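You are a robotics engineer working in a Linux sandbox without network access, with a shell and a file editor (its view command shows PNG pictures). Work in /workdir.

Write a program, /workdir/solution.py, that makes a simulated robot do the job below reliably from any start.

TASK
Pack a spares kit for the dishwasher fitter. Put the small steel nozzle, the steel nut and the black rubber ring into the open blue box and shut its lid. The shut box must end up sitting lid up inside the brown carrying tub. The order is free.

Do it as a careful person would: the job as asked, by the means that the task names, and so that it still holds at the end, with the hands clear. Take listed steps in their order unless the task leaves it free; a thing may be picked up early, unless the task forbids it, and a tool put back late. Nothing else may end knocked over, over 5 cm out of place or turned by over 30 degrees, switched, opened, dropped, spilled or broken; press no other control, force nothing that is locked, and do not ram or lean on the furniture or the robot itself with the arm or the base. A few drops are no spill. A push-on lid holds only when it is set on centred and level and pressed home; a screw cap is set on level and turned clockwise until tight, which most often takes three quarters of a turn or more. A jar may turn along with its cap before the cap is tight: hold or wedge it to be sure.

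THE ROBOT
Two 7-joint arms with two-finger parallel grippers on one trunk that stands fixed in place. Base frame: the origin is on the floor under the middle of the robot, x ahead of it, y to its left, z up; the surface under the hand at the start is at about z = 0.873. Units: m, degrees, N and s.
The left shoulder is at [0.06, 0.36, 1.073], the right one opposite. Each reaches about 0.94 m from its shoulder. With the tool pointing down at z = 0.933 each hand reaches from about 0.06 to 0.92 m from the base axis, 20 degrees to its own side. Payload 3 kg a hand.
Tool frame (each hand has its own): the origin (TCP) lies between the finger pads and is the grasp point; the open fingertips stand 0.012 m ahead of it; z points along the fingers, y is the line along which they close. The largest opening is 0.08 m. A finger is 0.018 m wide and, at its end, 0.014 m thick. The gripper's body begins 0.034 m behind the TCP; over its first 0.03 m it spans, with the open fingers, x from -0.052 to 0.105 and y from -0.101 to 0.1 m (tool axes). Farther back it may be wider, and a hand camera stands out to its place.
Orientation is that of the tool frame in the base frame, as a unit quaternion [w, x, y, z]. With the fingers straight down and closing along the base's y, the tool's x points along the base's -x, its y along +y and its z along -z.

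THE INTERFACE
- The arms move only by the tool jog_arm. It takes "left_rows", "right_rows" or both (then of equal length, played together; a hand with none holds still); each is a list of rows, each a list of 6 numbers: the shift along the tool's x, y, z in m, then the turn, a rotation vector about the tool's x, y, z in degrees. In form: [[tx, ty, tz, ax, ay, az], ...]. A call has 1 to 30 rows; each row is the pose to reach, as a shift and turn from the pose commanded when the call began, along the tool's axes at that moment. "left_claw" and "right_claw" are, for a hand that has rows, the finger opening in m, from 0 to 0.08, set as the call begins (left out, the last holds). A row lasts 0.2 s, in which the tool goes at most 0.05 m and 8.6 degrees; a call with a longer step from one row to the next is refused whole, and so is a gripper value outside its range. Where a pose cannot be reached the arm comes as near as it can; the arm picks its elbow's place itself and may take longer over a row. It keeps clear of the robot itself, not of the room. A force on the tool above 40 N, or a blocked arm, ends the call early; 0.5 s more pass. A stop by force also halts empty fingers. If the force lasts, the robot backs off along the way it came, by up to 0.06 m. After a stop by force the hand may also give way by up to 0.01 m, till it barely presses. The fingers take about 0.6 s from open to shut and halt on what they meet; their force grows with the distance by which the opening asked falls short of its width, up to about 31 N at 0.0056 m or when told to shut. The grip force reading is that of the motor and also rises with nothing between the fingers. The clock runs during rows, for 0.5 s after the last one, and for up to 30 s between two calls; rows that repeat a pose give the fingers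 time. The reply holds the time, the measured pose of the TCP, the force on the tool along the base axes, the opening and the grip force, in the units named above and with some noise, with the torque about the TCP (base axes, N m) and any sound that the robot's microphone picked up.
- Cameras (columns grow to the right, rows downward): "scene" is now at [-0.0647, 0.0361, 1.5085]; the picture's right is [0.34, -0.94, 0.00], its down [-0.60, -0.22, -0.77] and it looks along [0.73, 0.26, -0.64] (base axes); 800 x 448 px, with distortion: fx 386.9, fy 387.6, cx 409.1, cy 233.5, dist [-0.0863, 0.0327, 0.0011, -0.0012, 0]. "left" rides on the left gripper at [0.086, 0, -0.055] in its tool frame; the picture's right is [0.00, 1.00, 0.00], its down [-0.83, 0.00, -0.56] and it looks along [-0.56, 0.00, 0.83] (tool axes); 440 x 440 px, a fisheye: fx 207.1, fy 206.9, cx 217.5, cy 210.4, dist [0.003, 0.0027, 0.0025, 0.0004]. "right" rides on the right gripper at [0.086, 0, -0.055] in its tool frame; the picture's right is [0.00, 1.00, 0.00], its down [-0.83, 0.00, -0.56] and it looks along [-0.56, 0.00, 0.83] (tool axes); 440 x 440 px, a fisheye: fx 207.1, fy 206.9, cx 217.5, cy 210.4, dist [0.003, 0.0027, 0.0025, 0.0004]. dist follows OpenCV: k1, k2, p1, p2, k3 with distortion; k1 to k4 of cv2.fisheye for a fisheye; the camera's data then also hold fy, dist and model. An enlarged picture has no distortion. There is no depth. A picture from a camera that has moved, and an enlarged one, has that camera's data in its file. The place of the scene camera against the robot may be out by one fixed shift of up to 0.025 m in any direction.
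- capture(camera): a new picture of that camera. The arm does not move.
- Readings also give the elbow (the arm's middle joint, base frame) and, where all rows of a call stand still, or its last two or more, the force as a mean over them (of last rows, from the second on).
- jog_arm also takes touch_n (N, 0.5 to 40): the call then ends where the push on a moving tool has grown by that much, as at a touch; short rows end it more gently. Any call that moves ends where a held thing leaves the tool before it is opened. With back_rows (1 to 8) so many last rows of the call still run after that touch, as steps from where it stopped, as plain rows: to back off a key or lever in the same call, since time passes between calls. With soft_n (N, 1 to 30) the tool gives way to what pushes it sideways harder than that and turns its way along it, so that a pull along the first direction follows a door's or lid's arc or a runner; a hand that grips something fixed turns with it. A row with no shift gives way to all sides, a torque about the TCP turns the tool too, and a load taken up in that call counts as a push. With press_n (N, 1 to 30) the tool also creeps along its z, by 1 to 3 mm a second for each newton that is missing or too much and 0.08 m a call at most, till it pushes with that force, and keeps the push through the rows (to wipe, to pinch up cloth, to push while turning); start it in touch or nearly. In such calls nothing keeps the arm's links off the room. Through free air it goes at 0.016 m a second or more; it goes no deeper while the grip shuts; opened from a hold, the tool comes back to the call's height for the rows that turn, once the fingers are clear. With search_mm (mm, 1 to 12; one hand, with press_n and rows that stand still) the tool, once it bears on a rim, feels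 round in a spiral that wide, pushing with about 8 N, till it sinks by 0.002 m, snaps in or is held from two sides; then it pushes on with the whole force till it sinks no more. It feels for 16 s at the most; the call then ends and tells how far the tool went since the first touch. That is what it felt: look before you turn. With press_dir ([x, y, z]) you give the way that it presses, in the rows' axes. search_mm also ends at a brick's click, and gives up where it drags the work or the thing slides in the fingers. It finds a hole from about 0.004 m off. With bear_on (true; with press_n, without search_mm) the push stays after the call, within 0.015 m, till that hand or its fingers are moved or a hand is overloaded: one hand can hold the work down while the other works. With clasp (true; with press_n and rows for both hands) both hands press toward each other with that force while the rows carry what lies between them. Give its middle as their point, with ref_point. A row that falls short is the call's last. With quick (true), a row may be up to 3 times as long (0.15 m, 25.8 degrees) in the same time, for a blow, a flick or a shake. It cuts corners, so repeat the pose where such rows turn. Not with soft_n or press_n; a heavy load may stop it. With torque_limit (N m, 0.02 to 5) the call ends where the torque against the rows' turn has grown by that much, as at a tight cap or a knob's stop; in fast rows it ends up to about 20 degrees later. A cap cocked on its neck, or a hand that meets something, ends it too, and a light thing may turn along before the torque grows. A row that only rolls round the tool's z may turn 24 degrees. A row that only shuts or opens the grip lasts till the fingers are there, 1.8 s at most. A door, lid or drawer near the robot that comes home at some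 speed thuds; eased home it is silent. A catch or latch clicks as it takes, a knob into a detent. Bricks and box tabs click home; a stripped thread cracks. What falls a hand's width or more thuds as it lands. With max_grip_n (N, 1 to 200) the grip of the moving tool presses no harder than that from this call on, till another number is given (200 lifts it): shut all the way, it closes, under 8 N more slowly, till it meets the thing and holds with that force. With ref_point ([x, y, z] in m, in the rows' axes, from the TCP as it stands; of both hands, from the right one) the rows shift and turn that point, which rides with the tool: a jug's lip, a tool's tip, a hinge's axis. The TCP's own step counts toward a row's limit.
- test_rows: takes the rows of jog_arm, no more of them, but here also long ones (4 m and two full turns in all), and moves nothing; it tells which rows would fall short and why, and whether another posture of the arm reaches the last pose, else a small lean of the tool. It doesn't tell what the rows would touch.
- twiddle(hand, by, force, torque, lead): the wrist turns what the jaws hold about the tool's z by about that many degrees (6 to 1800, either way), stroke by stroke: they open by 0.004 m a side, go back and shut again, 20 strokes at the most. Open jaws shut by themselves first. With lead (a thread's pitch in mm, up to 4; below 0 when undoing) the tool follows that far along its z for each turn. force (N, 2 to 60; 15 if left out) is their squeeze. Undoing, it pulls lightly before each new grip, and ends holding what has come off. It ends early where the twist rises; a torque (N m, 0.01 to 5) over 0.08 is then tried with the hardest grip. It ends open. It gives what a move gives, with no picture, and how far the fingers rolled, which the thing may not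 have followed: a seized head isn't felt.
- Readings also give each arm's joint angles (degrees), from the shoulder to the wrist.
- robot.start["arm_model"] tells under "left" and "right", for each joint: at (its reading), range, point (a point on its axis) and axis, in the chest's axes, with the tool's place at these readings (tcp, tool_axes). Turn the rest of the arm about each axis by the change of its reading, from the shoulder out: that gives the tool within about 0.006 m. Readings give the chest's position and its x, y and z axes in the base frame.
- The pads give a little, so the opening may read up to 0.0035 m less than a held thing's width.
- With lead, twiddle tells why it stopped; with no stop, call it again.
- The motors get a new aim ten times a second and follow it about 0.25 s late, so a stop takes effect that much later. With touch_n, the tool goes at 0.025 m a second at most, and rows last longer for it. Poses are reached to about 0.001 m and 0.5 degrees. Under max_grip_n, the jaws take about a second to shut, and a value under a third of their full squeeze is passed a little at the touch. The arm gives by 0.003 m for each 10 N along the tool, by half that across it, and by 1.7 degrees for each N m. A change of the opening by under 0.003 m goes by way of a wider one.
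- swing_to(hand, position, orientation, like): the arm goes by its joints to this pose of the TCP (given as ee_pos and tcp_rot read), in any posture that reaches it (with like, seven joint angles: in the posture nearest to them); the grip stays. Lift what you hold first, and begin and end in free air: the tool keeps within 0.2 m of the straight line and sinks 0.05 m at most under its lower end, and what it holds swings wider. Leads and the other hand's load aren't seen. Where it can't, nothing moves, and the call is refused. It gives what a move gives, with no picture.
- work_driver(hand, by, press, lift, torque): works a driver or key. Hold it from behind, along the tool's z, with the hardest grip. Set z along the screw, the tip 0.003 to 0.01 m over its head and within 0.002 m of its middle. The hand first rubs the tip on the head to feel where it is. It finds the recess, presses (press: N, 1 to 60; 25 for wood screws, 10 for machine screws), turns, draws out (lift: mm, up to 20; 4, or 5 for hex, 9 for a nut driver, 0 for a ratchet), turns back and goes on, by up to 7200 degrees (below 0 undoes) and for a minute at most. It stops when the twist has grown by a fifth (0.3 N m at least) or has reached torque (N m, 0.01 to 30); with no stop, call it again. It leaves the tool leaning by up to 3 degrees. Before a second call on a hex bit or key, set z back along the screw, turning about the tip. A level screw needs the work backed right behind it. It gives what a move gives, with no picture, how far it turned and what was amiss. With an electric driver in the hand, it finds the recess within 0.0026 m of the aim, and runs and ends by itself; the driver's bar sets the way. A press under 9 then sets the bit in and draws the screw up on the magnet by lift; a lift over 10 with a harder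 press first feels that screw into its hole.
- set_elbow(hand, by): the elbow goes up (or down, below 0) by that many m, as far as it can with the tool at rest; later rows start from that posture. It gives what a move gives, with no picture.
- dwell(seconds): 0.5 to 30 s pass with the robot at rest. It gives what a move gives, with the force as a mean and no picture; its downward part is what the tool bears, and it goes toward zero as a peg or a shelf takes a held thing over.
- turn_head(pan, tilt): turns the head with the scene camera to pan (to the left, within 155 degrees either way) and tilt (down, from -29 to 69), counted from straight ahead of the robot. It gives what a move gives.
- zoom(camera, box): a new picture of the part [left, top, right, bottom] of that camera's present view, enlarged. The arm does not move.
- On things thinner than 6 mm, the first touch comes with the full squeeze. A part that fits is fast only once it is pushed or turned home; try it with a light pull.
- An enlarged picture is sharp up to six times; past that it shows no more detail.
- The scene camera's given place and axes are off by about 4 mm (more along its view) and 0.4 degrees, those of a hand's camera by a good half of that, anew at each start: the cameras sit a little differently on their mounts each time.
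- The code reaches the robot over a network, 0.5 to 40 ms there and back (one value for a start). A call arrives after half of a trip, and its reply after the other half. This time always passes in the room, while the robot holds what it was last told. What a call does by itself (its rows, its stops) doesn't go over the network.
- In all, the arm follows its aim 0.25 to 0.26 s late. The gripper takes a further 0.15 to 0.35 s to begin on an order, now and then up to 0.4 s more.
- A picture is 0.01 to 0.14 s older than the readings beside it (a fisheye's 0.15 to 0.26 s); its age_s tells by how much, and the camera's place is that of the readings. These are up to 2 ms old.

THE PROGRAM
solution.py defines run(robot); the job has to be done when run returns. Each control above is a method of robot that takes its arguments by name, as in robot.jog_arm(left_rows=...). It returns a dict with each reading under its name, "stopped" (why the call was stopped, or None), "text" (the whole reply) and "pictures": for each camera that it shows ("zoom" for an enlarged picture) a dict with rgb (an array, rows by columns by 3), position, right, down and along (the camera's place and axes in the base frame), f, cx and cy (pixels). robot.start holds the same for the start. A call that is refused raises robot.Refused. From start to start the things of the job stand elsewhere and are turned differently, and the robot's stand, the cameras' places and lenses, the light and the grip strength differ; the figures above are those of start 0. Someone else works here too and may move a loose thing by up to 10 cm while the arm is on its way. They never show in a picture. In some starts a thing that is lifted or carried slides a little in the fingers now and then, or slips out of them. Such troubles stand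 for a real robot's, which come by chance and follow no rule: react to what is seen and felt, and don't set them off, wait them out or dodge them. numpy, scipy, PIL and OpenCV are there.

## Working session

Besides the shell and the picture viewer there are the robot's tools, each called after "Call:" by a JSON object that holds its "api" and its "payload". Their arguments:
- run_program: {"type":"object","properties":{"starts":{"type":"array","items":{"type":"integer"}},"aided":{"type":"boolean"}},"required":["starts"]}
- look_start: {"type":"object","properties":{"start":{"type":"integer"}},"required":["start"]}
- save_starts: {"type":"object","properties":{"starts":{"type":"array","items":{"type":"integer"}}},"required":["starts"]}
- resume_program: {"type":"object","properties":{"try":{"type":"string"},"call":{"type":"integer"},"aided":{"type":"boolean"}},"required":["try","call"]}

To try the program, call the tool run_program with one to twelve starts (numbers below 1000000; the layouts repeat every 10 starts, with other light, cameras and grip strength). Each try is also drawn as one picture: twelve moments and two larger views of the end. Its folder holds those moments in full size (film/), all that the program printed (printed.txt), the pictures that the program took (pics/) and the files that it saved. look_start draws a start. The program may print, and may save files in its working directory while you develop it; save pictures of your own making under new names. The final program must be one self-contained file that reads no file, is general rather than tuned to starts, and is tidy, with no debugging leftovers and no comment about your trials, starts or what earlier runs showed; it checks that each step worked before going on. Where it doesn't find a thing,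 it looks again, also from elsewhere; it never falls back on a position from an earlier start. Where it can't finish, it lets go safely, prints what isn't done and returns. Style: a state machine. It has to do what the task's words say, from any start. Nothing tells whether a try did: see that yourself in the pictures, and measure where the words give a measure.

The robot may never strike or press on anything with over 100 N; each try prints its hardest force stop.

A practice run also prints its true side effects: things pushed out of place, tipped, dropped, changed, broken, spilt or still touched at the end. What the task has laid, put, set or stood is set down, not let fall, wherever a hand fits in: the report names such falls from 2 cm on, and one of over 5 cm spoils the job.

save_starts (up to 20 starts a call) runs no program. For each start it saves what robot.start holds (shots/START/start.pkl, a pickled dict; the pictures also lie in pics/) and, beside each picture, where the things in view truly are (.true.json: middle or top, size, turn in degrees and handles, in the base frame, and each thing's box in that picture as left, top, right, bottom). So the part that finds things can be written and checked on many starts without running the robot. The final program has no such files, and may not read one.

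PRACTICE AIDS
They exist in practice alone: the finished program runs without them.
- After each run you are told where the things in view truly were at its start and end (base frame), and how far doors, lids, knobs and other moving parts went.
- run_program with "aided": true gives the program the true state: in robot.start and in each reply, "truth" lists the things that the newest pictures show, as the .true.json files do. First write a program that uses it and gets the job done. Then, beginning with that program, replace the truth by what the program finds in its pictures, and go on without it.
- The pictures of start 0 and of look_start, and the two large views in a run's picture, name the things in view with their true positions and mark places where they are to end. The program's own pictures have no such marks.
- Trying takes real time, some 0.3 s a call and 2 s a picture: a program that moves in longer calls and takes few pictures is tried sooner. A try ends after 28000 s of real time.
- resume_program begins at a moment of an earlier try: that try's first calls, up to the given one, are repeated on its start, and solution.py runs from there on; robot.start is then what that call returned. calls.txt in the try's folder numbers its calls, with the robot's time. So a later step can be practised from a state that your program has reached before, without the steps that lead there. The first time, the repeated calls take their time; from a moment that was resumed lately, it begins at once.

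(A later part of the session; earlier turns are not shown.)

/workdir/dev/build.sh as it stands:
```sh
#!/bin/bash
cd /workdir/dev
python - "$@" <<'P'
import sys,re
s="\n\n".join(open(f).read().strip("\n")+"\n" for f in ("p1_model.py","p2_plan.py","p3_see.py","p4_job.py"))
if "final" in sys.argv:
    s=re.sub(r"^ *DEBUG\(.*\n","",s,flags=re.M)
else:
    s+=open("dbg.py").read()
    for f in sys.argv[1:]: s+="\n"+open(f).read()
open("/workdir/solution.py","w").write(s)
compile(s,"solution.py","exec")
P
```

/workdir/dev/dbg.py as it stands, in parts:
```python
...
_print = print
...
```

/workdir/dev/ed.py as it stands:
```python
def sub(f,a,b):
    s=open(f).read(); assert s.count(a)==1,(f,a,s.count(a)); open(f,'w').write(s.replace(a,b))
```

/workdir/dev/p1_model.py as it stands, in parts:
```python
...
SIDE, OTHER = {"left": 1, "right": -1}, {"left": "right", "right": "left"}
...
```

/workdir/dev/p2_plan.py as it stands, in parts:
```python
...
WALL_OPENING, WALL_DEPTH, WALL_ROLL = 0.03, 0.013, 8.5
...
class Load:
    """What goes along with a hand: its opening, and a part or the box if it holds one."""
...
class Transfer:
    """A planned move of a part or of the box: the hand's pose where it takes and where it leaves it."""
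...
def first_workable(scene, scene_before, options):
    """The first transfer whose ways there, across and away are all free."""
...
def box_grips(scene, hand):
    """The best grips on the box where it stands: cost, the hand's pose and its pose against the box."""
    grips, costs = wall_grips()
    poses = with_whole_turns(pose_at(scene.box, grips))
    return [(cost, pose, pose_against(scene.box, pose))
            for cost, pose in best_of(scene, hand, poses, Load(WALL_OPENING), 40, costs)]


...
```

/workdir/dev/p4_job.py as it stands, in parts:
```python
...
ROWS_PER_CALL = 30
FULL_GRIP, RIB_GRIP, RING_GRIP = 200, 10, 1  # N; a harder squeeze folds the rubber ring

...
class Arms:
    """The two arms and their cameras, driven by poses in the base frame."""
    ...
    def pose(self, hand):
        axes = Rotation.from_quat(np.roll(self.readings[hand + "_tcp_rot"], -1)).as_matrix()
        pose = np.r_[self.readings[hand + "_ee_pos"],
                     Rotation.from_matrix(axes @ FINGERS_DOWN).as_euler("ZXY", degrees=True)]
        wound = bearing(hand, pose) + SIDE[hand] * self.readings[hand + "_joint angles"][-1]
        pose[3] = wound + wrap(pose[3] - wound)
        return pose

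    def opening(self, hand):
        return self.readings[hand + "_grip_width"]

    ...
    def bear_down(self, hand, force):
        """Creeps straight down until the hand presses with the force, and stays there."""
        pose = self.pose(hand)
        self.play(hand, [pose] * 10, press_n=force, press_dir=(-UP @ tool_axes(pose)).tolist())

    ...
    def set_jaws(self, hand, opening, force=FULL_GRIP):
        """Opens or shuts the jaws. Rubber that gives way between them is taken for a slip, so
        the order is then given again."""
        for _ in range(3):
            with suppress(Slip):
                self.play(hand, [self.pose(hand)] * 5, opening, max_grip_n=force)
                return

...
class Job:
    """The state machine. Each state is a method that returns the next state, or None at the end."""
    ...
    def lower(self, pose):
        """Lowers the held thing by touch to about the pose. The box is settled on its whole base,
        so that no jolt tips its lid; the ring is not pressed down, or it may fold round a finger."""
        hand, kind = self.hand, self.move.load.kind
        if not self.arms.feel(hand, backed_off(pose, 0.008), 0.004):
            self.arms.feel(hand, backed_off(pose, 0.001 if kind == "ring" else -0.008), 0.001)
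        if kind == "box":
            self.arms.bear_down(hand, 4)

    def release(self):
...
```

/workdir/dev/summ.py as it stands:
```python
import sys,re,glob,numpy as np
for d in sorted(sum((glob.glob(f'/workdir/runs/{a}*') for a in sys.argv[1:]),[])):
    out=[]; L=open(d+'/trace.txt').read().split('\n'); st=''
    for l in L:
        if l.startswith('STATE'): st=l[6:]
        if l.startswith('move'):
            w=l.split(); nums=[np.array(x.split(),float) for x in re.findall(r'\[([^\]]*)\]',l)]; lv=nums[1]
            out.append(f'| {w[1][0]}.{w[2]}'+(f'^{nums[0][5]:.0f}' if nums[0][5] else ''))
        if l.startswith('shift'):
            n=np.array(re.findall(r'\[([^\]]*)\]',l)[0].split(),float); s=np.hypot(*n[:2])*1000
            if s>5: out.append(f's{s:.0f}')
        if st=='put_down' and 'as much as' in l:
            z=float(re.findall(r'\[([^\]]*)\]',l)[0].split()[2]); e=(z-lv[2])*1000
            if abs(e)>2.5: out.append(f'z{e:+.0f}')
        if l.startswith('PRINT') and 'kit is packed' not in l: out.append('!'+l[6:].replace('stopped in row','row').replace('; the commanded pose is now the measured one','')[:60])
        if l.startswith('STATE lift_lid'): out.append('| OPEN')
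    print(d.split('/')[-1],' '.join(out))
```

Call:
{"api": "run_program", "payload": {"starts": [60,50,22,27], "aided": true}}

```text
start 60: the program ran to its end; ended at 736 s after 304 calls; force stops 0; side effects: none; picture: runs/039_start60/film.png
truly, at the start (base frame, m): rinse nozzle middle [0.512, 0.023, 0.885], turned 102.0 degrees; lunch box middle [0.647, -0.067, 0.894], turned 114.0 degrees; wash arm nut middle [0.416, -0.21, 0.881], turned -173.0 degrees; drain seal middle [0.445, -0.27, 0.876], turned 76.0 degrees; clearing tub middle [0.65, 0.35, 0.938], turned -86.0 degrees; lunch box lid middle [0.545, -0.112, 0.983], turned to 105.0 degrees (shut 0.0, open 105.0)
truly, at the end (base frame, m): rinse nozzle middle [0.67, 0.289, 0.894], turned 112.0 degrees; lunch box middle [0.649, 0.338, 0.899], turned -176.0 degrees; wash arm nut middle [0.706, 0.296, 0.89], turned 154.0 degrees; drain seal middle [0.61, 0.338, 0.885], turned 60.0 degrees; clearing tub middle [0.65, 0.35, 0.938], turned -86.0 degrees; lunch box lid middle [0.649, 0.34, 0.945], turned to -0.0 degrees (shut 0.0, open 105.0)
truly, parts that move: lunch box lid turns from 0 (shut) to 105 (open) degrees: 105 at the start, -0 to 105 on the way, -0 at the end
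touch z 0.9033 F [0.3, -0.1, -0.8] w 0.0027 (0.895, 0) 105.0
borne z 0.903 F [0.0, 0.7, 4.0] w 0.0027 (0.895, 0) 105.0
tipped to 82 z 1.1029 F [0.3, 0.0, 0.5] w 0.0001 (0.894, 0) 105.0
tipped to 72 z 1.1054 F [0.1, -0.3, -0.2] w 0.0001 (0.894, 0) -0.0
113 inspect: the box or its lid is not where it should be
touch z 0.9327 F [-0.6, -0.2, -3.9] w 0.0029 (0.915, 8) 105.0
borne z 0.9274 F [1.0, 0.9, 0.5] w 0.0029 (0.911, 7) 105.0
192 put_down: the thing didn't come to stand at the height of its place
touch z 0.9297 F [-1.1, 0.6, -2.5] w 0.0029 (0.91, 9) 105.0
borne z 0.9274 F [1.8, 0.2, 1.5] w 0.0029 (0.909, 8) 105.0
touch z 0.9108 F [0.2, -0.1, -2.5] w 0.0024 (0.9, 0) 61.5
borne z 0.9107 F [-1.6, -0.7, 1.5] w 0.0024 (0.9, 0) 61.5
tipped to 78 z 1.1092 F [-0.5, -0.5, 0.1] w 0.0001 (0.899, 0) -0.0
258 inspect: the box or its lid is not where it should be
304 The kit is packed, shut and in the tub.
cpu 147 pics 90

start 50: the program ran to its end; ended at 575 s after 252 calls; force stops 0; side effects: none; picture: runs/039_start50/film.png
truly, at the start (base frame, m): rinse nozzle middle [0.512, 0.023, 0.885], turned 102.0 degrees; lunch box middle [0.647, -0.067, 0.894], turned 114.0 degrees; wash arm nut middle [0.416, -0.21, 0.881], turned -173.0 degrees; drain seal middle [0.445, -0.27, 0.876], turned 76.0 degrees; clearing tub middle [0.65, 0.35, 0.938], turned -86.0 degrees; lunch box lid middle [0.545, -0.112, 0.983], turned to 105.0 degrees (shut 0.0, open 105.0)
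truly, at the end (base frame, m): rinse nozzle middle [0.627, 0.387, 0.894], turned -62.0 degrees; lunch box middle [0.654, 0.375, 0.899], turned -86.0 degrees; wash arm nut middle [0.628, 0.429, 0.89], turned -33.0 degrees; drain seal middle [0.65, 0.338, 0.885], turned 121.0 degrees; clearing tub middle [0.65, 0.351, 0.938], turned -86.0 degrees; lunch box lid middle [0.651, 0.374, 0.945], turned to -0.0 degrees (shut 0.0, open 105.0)
truly, parts that move: lunch box lid turns from 0 (shut) to 105 (open) degrees: 105 at the start, -0 to 105 on the way, -0 at the end
touch z 0.9037 F [-0.3, -0.4, -2.2] w 0.0029 (0.895, 0) 105.0
borne z 0.9036 F [-0.1, -1.0, -0.5] w 0.0029 (0.895, 0) 105.0
tipped to 82 z 1.1034 F [-0.1, -1.0, 0.2] w 0.0 (0.894, 0) 105.0
tipped to 72 z 1.105 F [0.1, 0.3, -0.2] w 0.0002 (0.894, 0) -0.0
112 inspect: the box or its lid is not where it should be
touch z 0.9082 F [-1.0, 0.1, -1.5] w 0.0028 (0.9, 0) 105.0
borne z 0.9079 F [-0.6, 0.4, -0.1] w 0.0028 (0.9, 0) 105.0
tipped to 78 z 1.1107 F [-0.1, 0.5, 0.1] w 0.0001 (0.899, 0) 74.2
202 inspect: the box or its lid is not where it should be
252 The kit is packed, shut and in the tub.
cpu 128 pics 82

start 22: the program crashed; ended at 98 s after 38 calls; force stops 0; side effects: none; picture: runs/039_start22/film.png
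truly, at the start (base frame, m): rinse nozzle middle [0.47, 0.05, 0.885], turned -171.0 degrees; lunch box middle [0.718, -0.005, 0.894], turned -68.0 degrees; wash arm nut middle [0.538, -0.097, 0.881], turned 72.0 degrees; drain seal middle [0.632, -0.299, 0.876], turned 143.0 degrees; clearing tub middle [0.666, 0.424, 0.938], turned -74.0 degrees; lunch box lid middle [0.821, 0.037, 0.983], turned to 105.0 degrees (shut 0.0, open 105.0)
truly, at the end (base frame, m): rinse nozzle middle [0.47, 0.05, 0.885], turned -171.0 degrees; lunch box middle [0.718, -0.005, 0.894], turned -68.0 degrees; wash arm nut middle [0.538, -0.097, 0.881], turned 72.0 degrees; drain seal middle [0.726, -0.046, 0.88], turned 147.0 degrees; clearing tub middle [0.666, 0.424, 0.938], turned -74.0 degrees; lunch box lid middle [0.821, 0.037, 0.983], turned to 105.0 degrees (shut 0.0, open 105.0); levelling foot middle [0.774, -0.227, 0.894], turned -90.0 degrees
truly, parts that move: lunch box lid turns from 0 (shut) to 105 (open) degrees: 105 at the start, 105 to 105 on the way, 105 at the end
cpu 38 pics 13
Traceback (most recent call last):
  File "solution.py", line 1683, in run
    try: _run(robot)
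         ~~~~^^^^^^^
  File "solution.py", line 1654, in run
    Job(robot).run()
    ~~~~~~~~~~~~~~^^
  File "solution.py", line 1215, in run
    state = state()
  File "solution.py", line 1701, in inspect
    hand,way=plan_lid_push(self.scene); end=TIP[_N[0]]
    ^^^^^^^^
TypeError: cannot unpack non-iterable NoneType object

start 27: the program ran to its end; ended at 455 s after 191 calls; force stops 0; side effects: none; picture: runs/039_start27/film.png
truly, at the start (base frame, m): rinse nozzle middle [0.558, -0.194, 0.885], turned -77.0 degrees; lunch box middle [0.761, -0.211, 0.894], turned 177.0 degrees; wash arm nut middle [0.414, -0.145, 0.881], turned -167.0 degrees; drain seal middle [0.57, -0.423, 0.876], turned 85.0 degrees; clearing tub middle [0.624, 0.155, 0.938], turned -8.0 degrees; lunch box lid middle [0.756, -0.323, 0.983], turned to 105.0 degrees (shut 0.0, open 105.0); levelling foot middle [0.724, -0.556, 0.894], turned -90.0 degrees
truly, at the end (base frame, m): rinse nozzle middle [0.622, 0.176, 0.894], turned -89.0 degrees; lunch box middle [0.643, 0.153, 0.899], turned 173.0 degrees; wash arm nut middle [0.584, 0.179, 0.89], turned -131.0 degrees; drain seal middle [0.686, 0.159, 0.885], turned 46.0 degrees; clearing tub middle [0.624, 0.155, 0.938], turned -8.0 degrees; lunch box lid middle [0.644, 0.155, 0.945], turned to -0.0 degrees (shut 0.0, open 105.0)
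truly, parts that move: lunch box lid turns from 0 (shut) to 105 (open) degrees: 105 at the start, -0 to 105 on the way, -0 at the end
tipped to 82 z 1.1037 F [0.3, -0.7, -0.1] w 0.0001 (0.894, 0) 105.0
tipped to 72 z 1.1052 F [-0.2, -0.6, -0.1] w 0.0 (0.894, 0) -0.0
111 inspect: the box or its lid is not where it should be
touch z 0.9084 F [-0.2, 0.7, -3.2] w 0.0027 (0.9, 0) 105.0
borne z 0.9082 F [-0.2, -1.0, 2.8] w 0.0027 (0.9, 0) 105.0
tipped to 78 z 1.0828 F [1.5, -0.7, -0.2] w 0.0 (0.899, 0) -0.0
191 The kit is packed, shut and in the tub.
cpu 85 pics 51
```

```bash
cd /workdir; python dev/summ.py 039; awk '/^move left box/{c++} c>=2' runs/039_start60/trace.txt | grep -v "zoom\|^tile\|capture" | cut -c1-200 | head -100
```

```text
039_start22 | r.ring
039_start27 | r.ring | r.nut s7 z+3 | r.nozzle !inspect: the box or its lid is not where it should be | OPEN | l.box^-12
039_start50 | l.box s6 | l.ring | r.nut !inspect: the box or its lid is not where it should be | OPEN | l.nozzle z+5 | l.box !inspect: the box or its lid is not where it should be
039_start60 | l.box | l.ring | l.nut^-12 !inspect: the box or its lid is not where it should be | OPEN | r.nozzle s5 | l.box z+25 !put_down: the thing didn't come to stand at the height of it | l.box^12 z+3 !inspect: the box or its lid is not where it should be | OPEN
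move left box [0.696 -0.065 0.903 -30.6 -8.5 0.000] [0.716 0.422 0.908 4.3 -8.5 0.000] None
   175 428.800 r [0.291 -0.520 1.273 0.230 -0.228 0.344] F [0.4, -0.5, 0.9] w 0.030 0.100  
   176 set_elbow 
   177 434.400 l [0.644 -0.021 1.099 -30.7 -8.4 -0.054] F [0.2, -0.7, 0.1] w 0.030 0.100  
   178 441.100 l [0.698 -0.055 0.966 -30.7 -8.4 -0.054] F [0.6, 0.8, 0.7] w 0.030 0.100  
   179 442.000 l [0.700 -0.057 0.962 -30.7 -8.4 -0.054] F [-0.6, 0.3, 0.6] w 0.030 0.100  
box 0.088 [0.603 -0.087 0.873 149.1] 105.000
shift [0.000 -0.001 0.000 -0.290 0.000 0.000] [0.010]
STATE grip
   181 443.900 l [0.701 -0.058 0.963 -30.6 -8.7 0.370] F [-0.5, 0.2, 0.2] w 0.030 0.100  
   182 447.100 l [0.696 -0.066 0.907 -30.6 -8.4 -0.046] F [0.1, -0.3, 0.4] w 0.030 0.000  
   183 448.800 l [0.695 -0.066 0.903 -31.0 -8.7 -0.134] F [0.0, 0.1, 0.3] w 0.030 0.100  
   184 450.700 l [0.695 -0.066 0.903 -31.1 -8.8 -0.062] F [0.4, 0.0, 0.5] w 0.003 27.700  
   185 452.300 l [0.701 -0.059 0.963 -31.1 -8.1 0.012] F [0.8, -0.6, -4.0] w 0.003 28.300  
STATE carry
   186 458.800 l [0.714 0.431 1.061 4.4 -8.7 0.335] F [0.7, 0.3, -3.1] w 0.003 27.900  
   187 463.300 l [0.716 0.431 0.967 4.4 -8.7 -0.127] F [-0.8, 0.9, -3.2] w 0.003 28.100  
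STATE put_down
   188 464.400 l [0.716 0.431 0.967 4.3 -8.3 -0.376] F [0.2, 0.1, -3.0] w 0.003 27.800  
   189 467.100 l [0.716 0.426 0.933 4.5 -8.6 0.570] F [-0.6, -0.2, -3.9] w 0.003 27.900 stopped in row 11 (left hand): the force on the tool changed by as much as was asked; the commanded  
   191 469.700 l [0.715 0.426 0.927 4.6 -8.8 1.157] F [1.0, 0.9, 0.5] w 0.003 28.500  
PRINT put_down: the thing didn't come to stand at the height of its place
STATE recover
   193 471.300 l [0.715 0.426 0.927 4.6 -8.8 1.157] F [1.0, 0.7, 0.1] w 0.003 28.100  
   194 dwell 
   195 475.900 l [0.715 0.430 0.956 4.4 -8.7 0.220] F [-0.9, -0.5, -3.0] w 0.003 28.500  
   196 482.400 l [0.700 -0.059 1.061 -30.7 -8.4 -0.054] F [1.0, -0.2, -2.5] w 0.003 28.000  
   197 487.100 l [0.701 -0.058 0.962 -31.2 -8.2 0.084] F [0.0, 0.6, -2.3] w 0.003 28.100  
   198 489.900 l [0.698 -0.063 0.930 -30.9 -8.4 0.404] F [-1.1, 0.6, -2.5] w 0.003 28.100 stopped in row 11 (left hand): the force on the tool changed by as much as was asked; the commanded  
   200 492.400 l [0.698 -0.062 0.927 -30.9 -8.6 0.961] F [1.8, 0.2, 1.5] w 0.003 27.400  
   202 494.900 l [0.698 -0.062 0.927 -30.9 -8.5 1.103] F [-0.1, 0.0, 0.7] w 0.030 0.000  
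   203 496.400 l [0.702 -0.055 0.986 -31.1 -8.5 0.030] F [-0.9, -0.6, 0.6] w 0.030 0.000  
   204 499.600 l [0.707 -0.048 1.044 -31.1 -8.5 0.030] F [0.4, 0.4, -0.9] w 0.030 0.000  
   205 505.100 l [0.288 0.519 1.270 0.115 -0.000 -0.115] F [0.0, -0.8, 0.7] w 0.030 0.100  
   206 506.600 l [0.288 0.519 1.270 0.115 -0.000 -0.115] F [-0.2, 0.0, -0.8] w 0.030 0.000  
STATE survey
   207 509.200 l [0.560 0.361 1.240 0.114 0.115 0.229] F [0.1, -0.3, 0.6] w 0.030 0.100  
   209 511.800 l [0.600 0.080 1.240 -0.344 -0.230 0.114] F [-0.6, -0.2, -0.3] w 0.030 0.200  
   211 515.700 l [0.288 0.518 1.271 0.115 0.000 0.115] F [-0.1, 0.8, -0.6] w 0.030 0.000  
   212 set_elbow 
   213 519.600 r [0.480 -0.159 1.239 -0.000 0.115 0.115] F [-0.1, 0.1, 0.5] w 0.030 0.100  
   215 522.200 r [0.599 -0.422 1.242 -0.115 -0.114 -0.344] F [-0.4, 0.5, -0.2] w 0.030 0.000  
tub 0.024 [0.653 0.351 0.873 94.2]
box 0.050 [0.598 -0.090 0.873 142.4] 105.000 0.191 [0.588 -0.102 0.873 142.6] 85.000 0.265 [0.576 -0.119 0.873 147.2] 75.000 0.334 [0.571 -0.128 0.873 145.0] 65.000 0.382 [0.569 -0.119 0.873 27.8] 0.0
   217 537.200 r [0.681 -0.369 1.240 -0.115 -0.229 -0.000] F [0.5, 0.4, -0.3] w 0.030 0.100  
   226 548.800 r [0.619 0.008 1.240 90.2 0.162 -0.162] F [-0.5, 0.2, 0.0] w 0.030 0.000  
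STATE choose
STATE reach
move left box [0.620 -0.024 0.903 -37.6 -8.5 12.0] [0.625 0.415 0.908 4.2 -8.5 12.0] None
   230 556.000 r [0.290 -0.520 1.271 -0.000 0.229 0.229] F [-0.6, -0.2, 0.7] w 0.030 0.000  
   231 set_elbow 
   232 561.600 l [0.638 -0.022 1.098 -37.5 -8.2 11.8] F [-0.7, -0.2, -0.1] w 0.030 0.000  
   233 568.000 l [0.635 -0.025 0.961 -37.5 -8.7 12.1] F [0.1, -0.3, 0.4] w 0.030 0.100  
box 0.053 [0.600 -0.090 0.873 142.8] 105.000
shift [0.001 -0.000 0.000 0.366 0.000 0.000] [0.008]
STATE grip
   235 569.500 l [0.636 -0.025 0.961 -37.4 -8.3 11.9] F [0.2, -0.5, -0.6] w 0.030 0.000  
   236 572.700 l [0.622 -0.023 0.907 -36.9 -8.4 11.9] F [1.4, -0.8, 0.2] w 0.030 0.000  
   237 574.400 l [0.621 -0.024 0.903 -37.4 -8.7 12.1] F [0.8, 0.3, -0.1] w 0.030 0.100  
   238 576.400 l [0.621 -0.024 0.903 -37.4 -8.3 12.2] F [0.2, 0.8, -0.4] w 0.002 28.400  
   239 577.900 l [0.637 -0.024 0.960 -37.0 -8.7 12.2] F [0.2, -0.2, -3.6] w 0.002 27.500  
STATE carry
   240 584.000 l [0.637 0.425 1.061 3.9 -8.6 12.2] F [0.3, 0.3, -2.8] w 0.002 28.200  
   241 588.500 l [0.637 0.423 0.966 4.4 -8.7 11.7] F [0.5, 0.5, -3.3] w 0.002 28.300  
STATE put_down
   242 589.600 l [0.637 0.425 0.966 4.4 -8.7 11.7] F [0.0, -0.4, -3.0] w 0.002 28.100  
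   243 593.200 l [0.626 0.416 0.915 4.2 -8.6 12.4] F [-0.6, 0.3, -3.3] w 0.002 28.400  
   244 595.500 l [0.625 0.415 0.911 4.0 -8.5 12.2] F [0.2, -0.1, -2.5] w 0.002 27.900 stopped in row 9 (left hand): the force on the tool changed by as much as was asked; the commanded p 
   246 598.000 l [0.625 0.416 0.911 4.0 -8.6 12.2] F [-1.6, -0.7, 1.5] w 0.002 28.200  
   248 600.000 l [0.625 0.415 0.910 4.0 -8.5 12.2] F [-0.5, 0.5, -0.7] w 0.030 0.000  
   249 601.500 l [0.636 0.425 0.968 4.0 -8.6 12.2] F [0.0, 0.4, 0.5] w 0.030 0.000  
STATE inspect
   250 607.000 l [0.665 0.183 1.098 -85.7 -0.266 12.3] F [0.1, 0.6, -0.2] w 0.000 22.100  {'heard': 'click'}
   251 608.500 l [0.665 0.184 1.079 -85.6 0.290 11.8] F [0.3, 0.3, 0.1] w 0.000 22.600  
   252 611.600 l [0.664 0.196 1.019 -86.1 0.163 11.9] F [-0.7, 0.4, 0.4] w 0.000 22.000  
   253 614.200 l [0.658 0.270 1.052 -85.7 -0.278 12.0] F [-0.3, 0.7, -0.6] w 0.000 22.100  
   254 615.700 l [0.659 0.257 1.109 -85.7 0.223 12.4] F [-0.4, 0.3, 0.0] w 0.000 21.600  
   255 dwell 
   257 622.800 l [0.741 0.371 1.239 -0.228 -0.344 0.228] F [-0.7, 0.2, 0.9] w 0.000 21.600  
box 0.705 [0.642 0.436 0.878 181.8] 105.000 0.401 [0.644 0.394 0.878 183.9] 85.000 0.240 [0.645 0.369 0.878 184.4] 75.000 0.253 [0.644 0.367 0.878 184.4] 65.000 0.046 [0.650 0.351 0.878 184.1] 0.000
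PRINT inspect: the box or its lid is not where it should be
STATE recover
   259 625.900 l [0.741 0.370 1.239 -0.228 -0.344 0.228] F [0.6, -1.0, 0.0] w 0.030 0.000  
STATE survey
   260 627.800 l [0.559 0.360 1.240 -0.229 -0.115 -0.000] F [0.0, 0.4, 0.4] w 0.030 0.200  
   262 630.400 l [0.602 0.081 1.239 0.344 0.229 -0.001] F [-0.3, -0.5, 0.1] w 0.030 0.100  
   264 634.200 l [0.290 0.520 1.268 0.229 -0.115 -0.229] F [-1.1, -0.1, -0.5] w 0.030 0.200  
   265 set_elbow 
   266 638.500 r [0.480 -0.160 1.239 -0.114 0.115 -0.114] F [0.2, 0.0, 0.0] w 0.030 0.100  
   268 641.100 r [0.601 -0.421 1.241 -0.114 0.115 -0.114] F [0.0, 0.0, 0.4] w 0.030 0.000  
tub 0.046 [0.651 0.351 0.873 94.4]
box 0.497 [0.675 0.365 0.878 131.0] 105.000 0.425 [0.661 0.364 0.878 169.3] 85.000 0.376 [0.658 0.358 0.878 181.3] 75.000 0.395 [0.658 0.358 0.878 188.9] 65.000 0.078 [0.656 0.352 0.878 184.5] 0.000
   270 651.800 r [0.680 -0.370 1.240 0.115 -0.114 0.115] F [-0.1, -0.1, -0.2] w 0.030 0.000  
STATE choose
STATE lift_lid
   273 656.000 r [0.290 -0.520 1.271 0.115 -0.114 0.115] F [-0.3, 0.3, -0.9] w 0.030 0.200  
   274 set_elbow 
   275 660.800 l [0.647 0.449 1.097 -85.7 0.006 0.162] F [-0.2, -0.4, -0.9] w 0.080 0.100  
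   276 665.500 l [0.647 0.450 0.999 -85.5 0.006 0.162] F [0.0, 0.8, 1.0] w 0.080 0.000  
box 0.020 [0.650 0.346 0.878 184.4] 0.000
```

```bash
cd /workdir/dev; cat > x7.py <<'E'
# pick the packed box up and set it down again and again, reading tilt and lid after each call
_pnm=plan_next_move; _K=[0]; _rng=np.random.default_rng(5); _ON=[None]; _ROW=[]
def plan_next_move(scene):
    if scene.parts or _K[0]>=CYCLES: _ON[0]=None; return _pnm(scene)
    _K[0]+=1
    opts=[(h,p,g) for h in SIDE for c,p,g in box_grips(scene,h) if abs(p[5])<13]
    for i in _rng.permutation(len(opts)):
        h,p,g=opts[i]; m=Transfer(h,p,p,Load(WALL_OPENING,box_grip=g),0)
        if first_workable(scene,scene,[m]):
            _print('CYCLE',_K[0],h,g[[0,1,3,5]].round(3).tolist()); _ON[0]=h; return m
_play=Arms.play
def play(self,hand,steps,opening=None,**o):
    r=_play(self,hand,steps,opening,**o)
    if _ON[0] and self.pose(hand)[2]<0.99 and (self.opening(hand)<0.015 or _ROW):
        T={t['name']:t for t in self.robot.capture(camera=hand).get('truth',[])}; b,l=T.get('lunch box'),T.get('lunch box lid')
        _ROW.append(f"{(self.pose(hand)[2]-0.903)*1000:.0f}{'T' if r else ''}{'P' if 'press_n' in o else ''}:{b and round((b['centre'][2]-0.894)*1000)}/{b and b.get('tilt')}/{l and round(l['now'])}"+(f"(F{self.readings[hand+'_contact_force'][2]})" if 'press_n' in o else ''))
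        if self.opening(hand)>0.015 and self.pose(hand)[2]>0.95: _print('   ',' '.join(_ROW)); _ROW.clear()
    return r
Arms.play=play
CYCLES=14
E
./build.sh x7.py
```

```text
(no output)
```

Call:
{"api": "run_program", "payload": {"starts": [60,22,26], "aided": true}}

```text
start 60: the program ran to its end; ended at 1254 s after 620 calls; force stops 0; side effects: none; picture: runs/040_start60/film.png
truly, at the start (base frame, m): rinse nozzle middle [0.512, 0.023, 0.885], turned 102.0 degrees; lunch box middle [0.647, -0.067, 0.894], turned 114.0 degrees; wash arm nut middle [0.416, -0.21, 0.881], turned -173.0 degrees; drain seal middle [0.445, -0.27, 0.876], turned 76.0 degrees; clearing tub middle [0.65, 0.35, 0.938], turned -86.0 degrees; lunch box lid middle [0.545, -0.112, 0.983], turned to 105.0 degrees (shut 0.0, open 105.0)
truly, at the end (base frame, m): rinse nozzle middle [0.676, 0.305, 0.894], turned 110.0 degrees; lunch box middle [0.65, 0.352, 0.899], turned -176.0 degrees; wash arm nut middle [0.704, 0.311, 0.89], turned 145.0 degrees; drain seal middle [0.611, 0.347, 0.885], turned 146.0 degrees; clearing tub middle [0.65, 0.35, 0.938], turned -86.0 degrees; lunch box lid middle [0.649, 0.355, 0.945], turned to -0.0 degrees (shut 0.0, open 105.0)
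truly, parts that move: lunch box lid turns from 0 (shut) to 105 (open) degrees: 105 at the start, -0 to 105 on the way, -0 at the end
46 inspect: the box or its lid is not where it should be
CYCLE 1 right [-0.069, -0.066, -0.0, -12.0]
    0:0/0/105 58:59/0/105 58:58/1/105 58:58/1/105 8:8/0/105 0T:1/0/105 0P:1/0/105(F2.5) 0:0/0/105 57:0/0/105
CYCLE 2 left [0.102, 0.005, -270.0, 0.0]
    0:0/0/105 59:60/1/105 59:60/0/105 59:60/0/105 8:9/0/105 -0T:1/0/105 -0P:1/0/105(F3.5) 0:0/0/105 58:0/0/105
CYCLE 3 left [-0.046, -0.066, -180.0, 0.0]
    -0:1/0/105 59:60/1/105 59:60/0/105 59:59/0/105 8:9/0/105 0T:1/0/105 -0P:1/0/105(F0.6) -1:0/0/105 57:0/0/105
CYCLE 4 right [0.023, -0.066, 0.0, -12.0]
    -0:0/0/105 57:59/0/105 58:60/0/105 58:59/0/105 8:9/0/105 -0T:1/1/105 -1P:1/1/105(F-0.1) -2:0/0/105 57:0/0/105
CYCLE 5 left [0.023, -0.066, -180.0, 12.0]
    0:1/0/105 57:58/1/105 58:59/0/105 58:59/0/105 8:8/0/105 0T:1/0/105 1P:0/0/105(F0.0) -1:0/0/105 57:0/0/105
CYCLE 6 right [-0.069, -0.066, -180.0, 12.0]
    -0:1/0/105 57:59/1/105 58:60/1/105 58:59/0/105 8:9/0/105 -0T:1/0/105 -0P:1/0/105(F3.1) 0:0/0/105 56:0/0/105
CYCLE 7 right [-0.046, -0.066, -180.0, 0.0]
    -0:0/0/105 60:60/0/105 60:60/0/105 60:60/0/105 8:9/0/105 0T:1/0/105 -0P:1/0/105(F0.8) -2:0/0/105 58:0/0/105
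CYCLE 8 right [0.0, -0.066, 0.0, -12.0]
    0:0/0/105 58:59/1/105 57:58/0/105 58:59/0/105 8:9/0/105 -0T:1/0/105 -0P:1/0/105(F0.4) -1:0/0/105 56:0/0/105
CYCLE 9 right [-0.046, -0.066, -180.0, 12.0]
    0:1/0/105 58:60/1/105 58:58/0/105 58:58/0/105 6:7/0/105 0T:1/0/105 0P:1/0/105(F0.6) -1:0/0/105 56:0/0/105
CYCLE 10 left [-0.069, -0.066, -180.0, -12.0]
    0:1/0/105 58:38/13/105 57:38/12/105 58:39/12/105 8:5/4/105 -1T:0/0/105 -1P:0/0/105(F3.0) -3:0/0/105 55:0/0/105
CYCLE 11 right [0.0, -0.066, -180.0, 0.0]
    0:0/0/105 60:55/0/62 59:54/1/61 60:55/0/61 8:3/0/61 6T:1/0/61 6P:1/0/61(F0.9) 5:0/0/61 64:0/0/66
368 inspect: the box or its lid is not where it should be
CYCLE 12 left [0.0, -0.066, -180.0, 12.0]
    0:1/0/105 57:56/0/105 59:57/0/105 58:57/0/105 8:6/0/105 2T:1/0/105 2P:1/0/105(F3.7) 2:0/0/105 59:0/0/105
CYCLE 13 right [-0.023, -0.066, -180.0, -12.0]
    0:1/0/105 57:58/0/105 59:59/0/105 58:58/0/105 8:8/1/105 1T:1/0/105 0P:1/0/105(F1.6) -1:0/0/105 57:0/0/105
CYCLE 14 right [0.023, -0.066, -180.0, 12.0]
    1:0/0/105 58:57/0/105 58:58/0/105 58:59/0/105 8:8/0/105 1T:1/0/105 1P:1/0/105(F0.7) -0:0/0/105 57:0/0/105
494 The kit is packed, shut and in the tub.
cpu 216 pics 108

start 22: the program ran to its end; ended at 955 s after 529 calls; force stops 0; side effects: none; picture: runs/040_start22/film.png
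truly, at the start (base frame, m): rinse nozzle middle [0.47, 0.05, 0.885], turned -171.0 degrees; lunch box middle [0.718, -0.005, 0.894], turned -68.0 degrees; wash arm nut middle [0.538, -0.097, 0.881], turned 72.0 degrees; drain seal middle [0.632, -0.299, 0.876], turned 143.0 degrees; clearing tub middle [0.666, 0.424, 0.938], turned -74.0 degrees; lunch box lid middle [0.821, 0.037, 0.983], turned to 105.0 degrees (shut 0.0, open 105.0)
truly, at the end (base frame, m): rinse nozzle middle [0.725, 0.339, 0.894], turned 91.0 degrees; lunch box middle [0.698, 0.333, 0.899], turned -163.0 degrees; wash arm nut middle [0.745, 0.37, 0.89], turned -26.0 degrees; drain seal middle [0.657, 0.327, 0.885], turned 53.0 degrees; clearing tub middle [0.666, 0.424, 0.938], turned -74.0 degrees; lunch box lid middle [0.698, 0.336, 0.945], turned to -0.0 degrees (shut 0.0, open 105.0)
truly, parts that move: lunch box lid turns from 0 (shut) to 105 (open) degrees: 105 at the start, -0 to 105 on the way, -0 at the end
CYCLE 1 left [0.023, -0.066, -360.0, 12.0]
    0:1/0/105 57:59/1/105 58:58/0/105 58:58/0/105 8:9/0/105 0T:1/0/105 0P:1/0/105(F1.0) -0:0/0/105 57:0/0/105
CYCLE 2 right [0.023, -0.066, -180.0, -12.0]
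    0:0/0/105 58:59/1/105 58:58/1/105 58:59/0/105 7:8/0/105 0T:1/0/105 0P:1/0/105(F0.4) -1:0/0/105 57:0/0/105
CYCLE 3 left [-0.069, -0.066, -360.0, 12.0]
    -0:1/0/105 58:58/1/105 58:59/0/105 58:59/0/105 7:8/1/105 -0T:1/0/105 -0P:1/0/105(F1.2) -1:0/0/105 57:0/0/105
CYCLE 4 right [0.102, 0.025, -270.0, -12.0]
    0:1/0/105 58:59/0/105 58:59/1/105 58:58/0/105 8:8/0/105 0T:1/0/105 0P:1/0/105(F1.8) 0:0/0/105 57:0/0/105
CYCLE 5 left [-0.023, -0.066, -360.0, 12.0]
    0:1/0/105 58:59/1/105 58:59/0/105 58:59/0/105 7:7/0/105 0T:1/0/105 0P:1/0/105(F1.8) 0:0/0/105 57:0/0/105
CYCLE 6 right [-0.023, -0.066, -180.0, 0.0]
    -1:1/0/105 60:61/1/105 60:61/0/105 60:61/0/105 8:10/0/105 -1T:1/0/105 -1P:1/0/105(F2.1) -1:0/0/105 57:0/0/105
CYCLE 7 right [0.102, -0.015, -270.0, 12.0]
    0:1/0/105 58:58/0/105 58:59/1/105 58:59/0/105 7:7/0/105 1T:1/0/105 0P:1/0/105(F2.7) -1:0/0/105 57:0/0/105
CYCLE 8 right [-0.0, -0.066, -180.0, 0.0]
    -0:1/0/105 59:60/0/105 59:60/1/105 59:60/0/105 8:9/0/105 -0T:1/0/105 -0P:1/0/105(F2.2) -0:0/0/105 57:0/0/105
CYCLE 9 right [0.102, -0.034, -270.0, 0.0]
    0:0/0/105 60:56/2/105 59:56/2/105 59:56/2/105 8:4/2/105 0T:1/0/105 0P:0/0/105(F0.6) -1:0/0/105 58:0/0/105
CYCLE 10 right [0.102, -0.015, -270.0, 12.0]
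    0:1/0/105 57:58/1/105 59:60/1/105 58:59/1/105 8:8/0/105 0T:1/0/105 0P:1/0/105(F0.7) 0:0/0/105 56:0/0/105
CYCLE 11 right [0.0, -0.066, -180.0, -12.0]
    -1:0/0/105 57:59/1/105 59:61/1/105 58:59/0/105 8:9/0/105 -1T:1/0/105 -1P:1/0/105(F2.5) -1:0/0/105 56:0/0/105
CYCLE 12 right [-0.0, -0.066, -360.0, 12.0]
    1:0/0/105 57:57/0/105 58:59/1/105 58:58/1/105 8:8/0/105 1T:1/0/105 1P:1/0/105(F-0.1) -0:0/0/105 58:0/0/105
CYCLE 13 right [0.102, 0.005, -270.0, 0.0]
    -1:1/0/105 60:62/0/105 58:61/1/105 60:61/1/105 8:10/0/105 -1T:1/0/105 -1P:1/0/105(F0.1) -2:0/0/105 56:0/0/105
CYCLE 14 right [0.023, -0.066, -180.0, 12.0]
    0:0/0/105 58:60/1/105 57:58/0/105 58:59/0/105 8:9/0/105 0T:1/0/105 0P:1/0/105(F2.6) 0:0/0/105 57:0/0/105
403 The kit is packed, shut and in the tub.
cpu 135 pics 80

start 26: the program ran to its end; ended at 902 s after 514 calls; force stops 0; side effects: none; picture: runs/040_start26/film.png
truly, at the start (base frame, m): rinse nozzle middle [0.574, -0.425, 0.885], turned 12.0 degrees; lunch box middle [0.685, -0.26, 0.894], turned 84.0 degrees; wash arm nut middle [0.441, -0.189, 0.881], turned 0.0 degrees; drain seal middle [0.807, -0.416, 0.876], turned -78.0 degrees; clearing tub middle [0.655, 0.159, 0.938], turned 86.0 degrees; lunch box lid middle [0.574, -0.248, 0.983], turned to 105.0 degrees (shut 0.0, open 105.0)
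truly, at the end (base frame, m): rinse nozzle middle [0.626, 0.17, 0.894], turned -28.0 degrees; lunch box middle [0.654, 0.158, 0.899], turned -3.0 degrees; wash arm nut middle [0.604, 0.137, 0.89], turned -83.0 degrees; drain seal middle [0.702, 0.149, 0.885], turned -29.0 degrees; clearing tub middle [0.655, 0.159, 0.938], turned 86.0 degrees; lunch box lid middle [0.654, 0.155, 0.945], turned to -0.0 degrees (shut 0.0, open 105.0)
truly, parts that move: lunch box lid turns from 0 (shut) to 105 (open) degrees: 105 at the start, -0 to 105 on the way, -0 at the end
CYCLE 1 right [-0.023, -0.066, 0.0, -12.0]
    0:0/0/105 57:58/1/105 59:60/0/105 58:59/1/105 8:9/0/105 0T:1/0/105 0P:1/0/105(F0.3) -0:0/0/105 56:0/0/105
CYCLE 2 right [0.046, -0.066, -0.0, -12.0]
    -1:0/0/105 56:58/0/105 59:61/0/105 58:59/0/105 8:10/0/105 -0T:1/0/105 -1P:1/0/105(F-0.4) -2:0/0/105 55:0/0/105
CYCLE 3 right [0.069, -0.066, 0.0, -12.0]
    -0:0/0/105 58:59/0/105 58:59/1/105 59:59/0/105 7:8/0/105 -0T:1/0/105 -0P:1/0/105(F0.8) -1:0/0/105 58:0/0/105
CYCLE 4 right [-0.023, -0.066, 0.0, 0.0]
    1:0/0/105 57:58/1/105 60:60/1/105 60:61/1/105 8:8/0/105 1T:1/0/105 0P:1/0/105(F-0.1) -1:0/0/105 58:0/0/105
CYCLE 5 right [-0.0, -0.066, -0.0, 12.0]
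    0:1/0/105 59:59/0/105 59:59/1/105 57:57/0/105 7:8/0/105 0T:1/0/105 0P:1/0/105(F0.2) -1:0/0/105 57:0/0/105
CYCLE 6 right [-0.069, -0.066, 0.0, -12.0]
    0:0/0/105 57:58/1/105 57:59/1/105 59:59/0/105 8:9/0/105 0T:1/0/105 0P:1/0/105(F0.9) -1:0/0/105 58:0/0/105
CYCLE 7 right [-0.023, -0.066, 0.0, 0.0]
    -1:0/0/105 60:62/0/105 60:61/0/105 60:61/0/105 8:9/0/105 -1T:1/0/105 -1P:1/0/105(F0.5) -2:0/0/105 57:0/0/105
CYCLE 8 right [-0.102, -0.034, -90.0, 12.0]
    0:0/0/105 58:58/1/105 58:57/1/105 58:57/1/105 8:7/1/105 0T:1/0/105 0P:1/0/105(F2.3) 0:0/0/105 57:0/0/105
CYCLE 9 right [-0.069, -0.066, 0.0, 12.0]
    0:1/0/105 58:56/2/105 58:56/1/105 58:56/1/105 9:7/1/105 0T:1/0/105 0P:0/0/105(F3.9) 0:0/0/105 57:0/0/105
CYCLE 10 right [0.069, -0.066, -0.0, 0.0]
    -0:0/0/105 59:58/1/105 60:59/0/105 59:58/1/105 9:7/1/105 0T:1/0/105 0P:0/0/105(F-0.1) -2:0/0/105 59:0/0/105
CYCLE 11 right [0.023, -0.066, -0.0, -12.0]
    1:0/0/105 56:56/1/105 58:58/0/105 58:58/0/105 8:7/0/105 1T:1/0/105 1P:1/0/105(F2.8) 1:0/0/105 57:0/0/105
CYCLE 12 right [-0.023, -0.066, 0.0, 0.0]
    1:1/0/105 60:59/0/105 58:58/0/105 60:59/0/105 7:7/1/105 1T:1/0/105 1P:1/0/105(F2.5) 1:0/0/105 59:0/0/105
CYCLE 13 right [-0.023, -0.066, 0.0, -12.0]
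    1:0/0/105 58:58/1/105 58:58/1/105 58:58/0/105 8:8/0/105 1T:1/0/105 1P:1/0/105(F1.1) -0:0/0/105 58:0/0/105
CYCLE 14 right [0.0, -0.066, -0.0, 12.0]
    0:1/0/105 57:58/0/105 58:59/1/105 59:59/0/105 6:6/0/105 0T:1/0/105 0P:0/0/105(F3.4) 0:0/0/105 56:0/0/105
388 The kit is packed, shut and in the tub.
cpu 134 pics 79
```

```bash
cd /workdir; python dev/summ.py 040_start60 | cut -c1-400; grep -n "STATE\|^box" runs/040_start60/trace.txt | sed -n 1,24p | cut -c1-200; cd dev; cat > /tmp/e.py <<'E'
import sys; sys.path.insert(0,'/workdir/dev')
from ed import sub
sub('p4_job.py','''FULL_GRIP, RIB_GRIP, RING_GRIP = 200, 10, 1  # N; a harder squeeze folds the rubber ring''',
'''FULL_GRIP, RIB_GRIP, LOOSE_GRIP, RING_GRIP = 200, 10, 6, 1  # N; a harder squeeze folds the ring''')
sub('p4_job.py','''            self.arms.bear_down(hand, 4)
''','''            self.arms.set_jaws(hand, 0, LOOSE_GRIP)
            self.arms.bear_down(hand, 5)
''')
sub('p4_job.py','[pose] * 10, press_n','[pose] * 20, press_n')
sub('p4_job.py','''        """Lowers the held thing by touch to about the pose. The box is settled on its whole base,
        so that no jolt tips its lid; the ring is not pressed down, or it may fold round a finger."""''',
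'''        """Lowers the held thing by touch to about the pose. The box may have twisted in the fingers,
        so it is settled in a loose grip; the ring is not pressed down, or it may fold round a finger."""''')
E
python /tmp/e.py; cat > x8.py <<'E'
CYCLES=12
_carry=Job.carry
def carry(self):
    if _ON[0]:
        a,h=self.arms,self.hand; f=_rng.uniform(3,16); _ROW.append(f'<{f:.0f}N>')
        with suppress(Slip): a.play(h,[a.pose(h)],0,max_grip_n=f)
        a.set_jaws(h,0)
    return _carry(self)
Job.carry=carry
E
./build.sh x7.py x8.py
```

```text
040_start60 | l.box !inspect: the box or its lid is not where it should be | OPEN | l.ring | l.nut^-12 | r.nozzle s6 | r.box^-12 s6 | l.box s6 | l.box | r.box^-12 | l.box^12 s6 | r.box^12 | r.box | r.box^-12 | r.box^12 s6 | l.box^-12 s6 | r.box z+6 !inspect: the box or its lid is not where it should be | OPEN | l.box^12 | r.box^-12 | r.box^12 | l.box
1:STATE survey
15:box 0.027 [0.646 -0.067 0.873 113.9] 105.000 0.217 [0.631 -0.069 0.873 116.7] 85.000 0.250 [0.616 -0.081 0.873 95.1] 75.000 0.262 [0.606 -0.085 0.873 91.3] 65.000 0.327 [0.605 -0.095 0.873 15.2] 0.
40:STATE choose
41:STATE reach
49:box 0.022 [0.648 -0.069 0.873 113.5] 105.000
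51:STATE grip
57:STATE carry
59:STATE put_down
66:STATE inspect
69:box 0.524 [0.641 -0.122 0.873 71.1] 105.000 0.407 [0.633 -0.066 0.873 131.8] 85.000 0.235 [0.624 -0.068 0.873 146.4] 75.000 0.234 [0.621 -0.074 0.873 153.9] 65.000 0.031 [0.612 -0.080 0.873 150.2] 
71:STATE recover
73:STATE survey
85:box 0.298 [0.636 -0.095 0.873 43.1] 105.000 0.285 [0.633 -0.069 0.873 124.2] 85.000 0.244 [0.625 -0.072 0.873 132.0] 75.000 0.222 [0.617 -0.077 0.873 145.8] 65.000 0.035 [0.614 -0.079 0.873 149.5] 
112:STATE choose
113:STATE lift_lid
117:box 0.007 [0.612 -0.074 0.873 149.5] 0.000
125:STATE inspect
128:box 0.016 [0.604 -0.079 0.873 149.6] 105.000 0.152 [0.595 -0.093 0.873 154.4] 85.000 0.256 [0.585 -0.111 0.873 154.6] 75.000 0.338 [0.578 -0.125 0.873 156.6] 65.000 0.438 [0.570 -0.137 0.873 155.8
129:STATE choose
130:STATE reach
141:STATE grip
147:STATE carry
151:box 0.050 [0.605 -0.083 0.873 149.4] 105.000
152:STATE put_down
```

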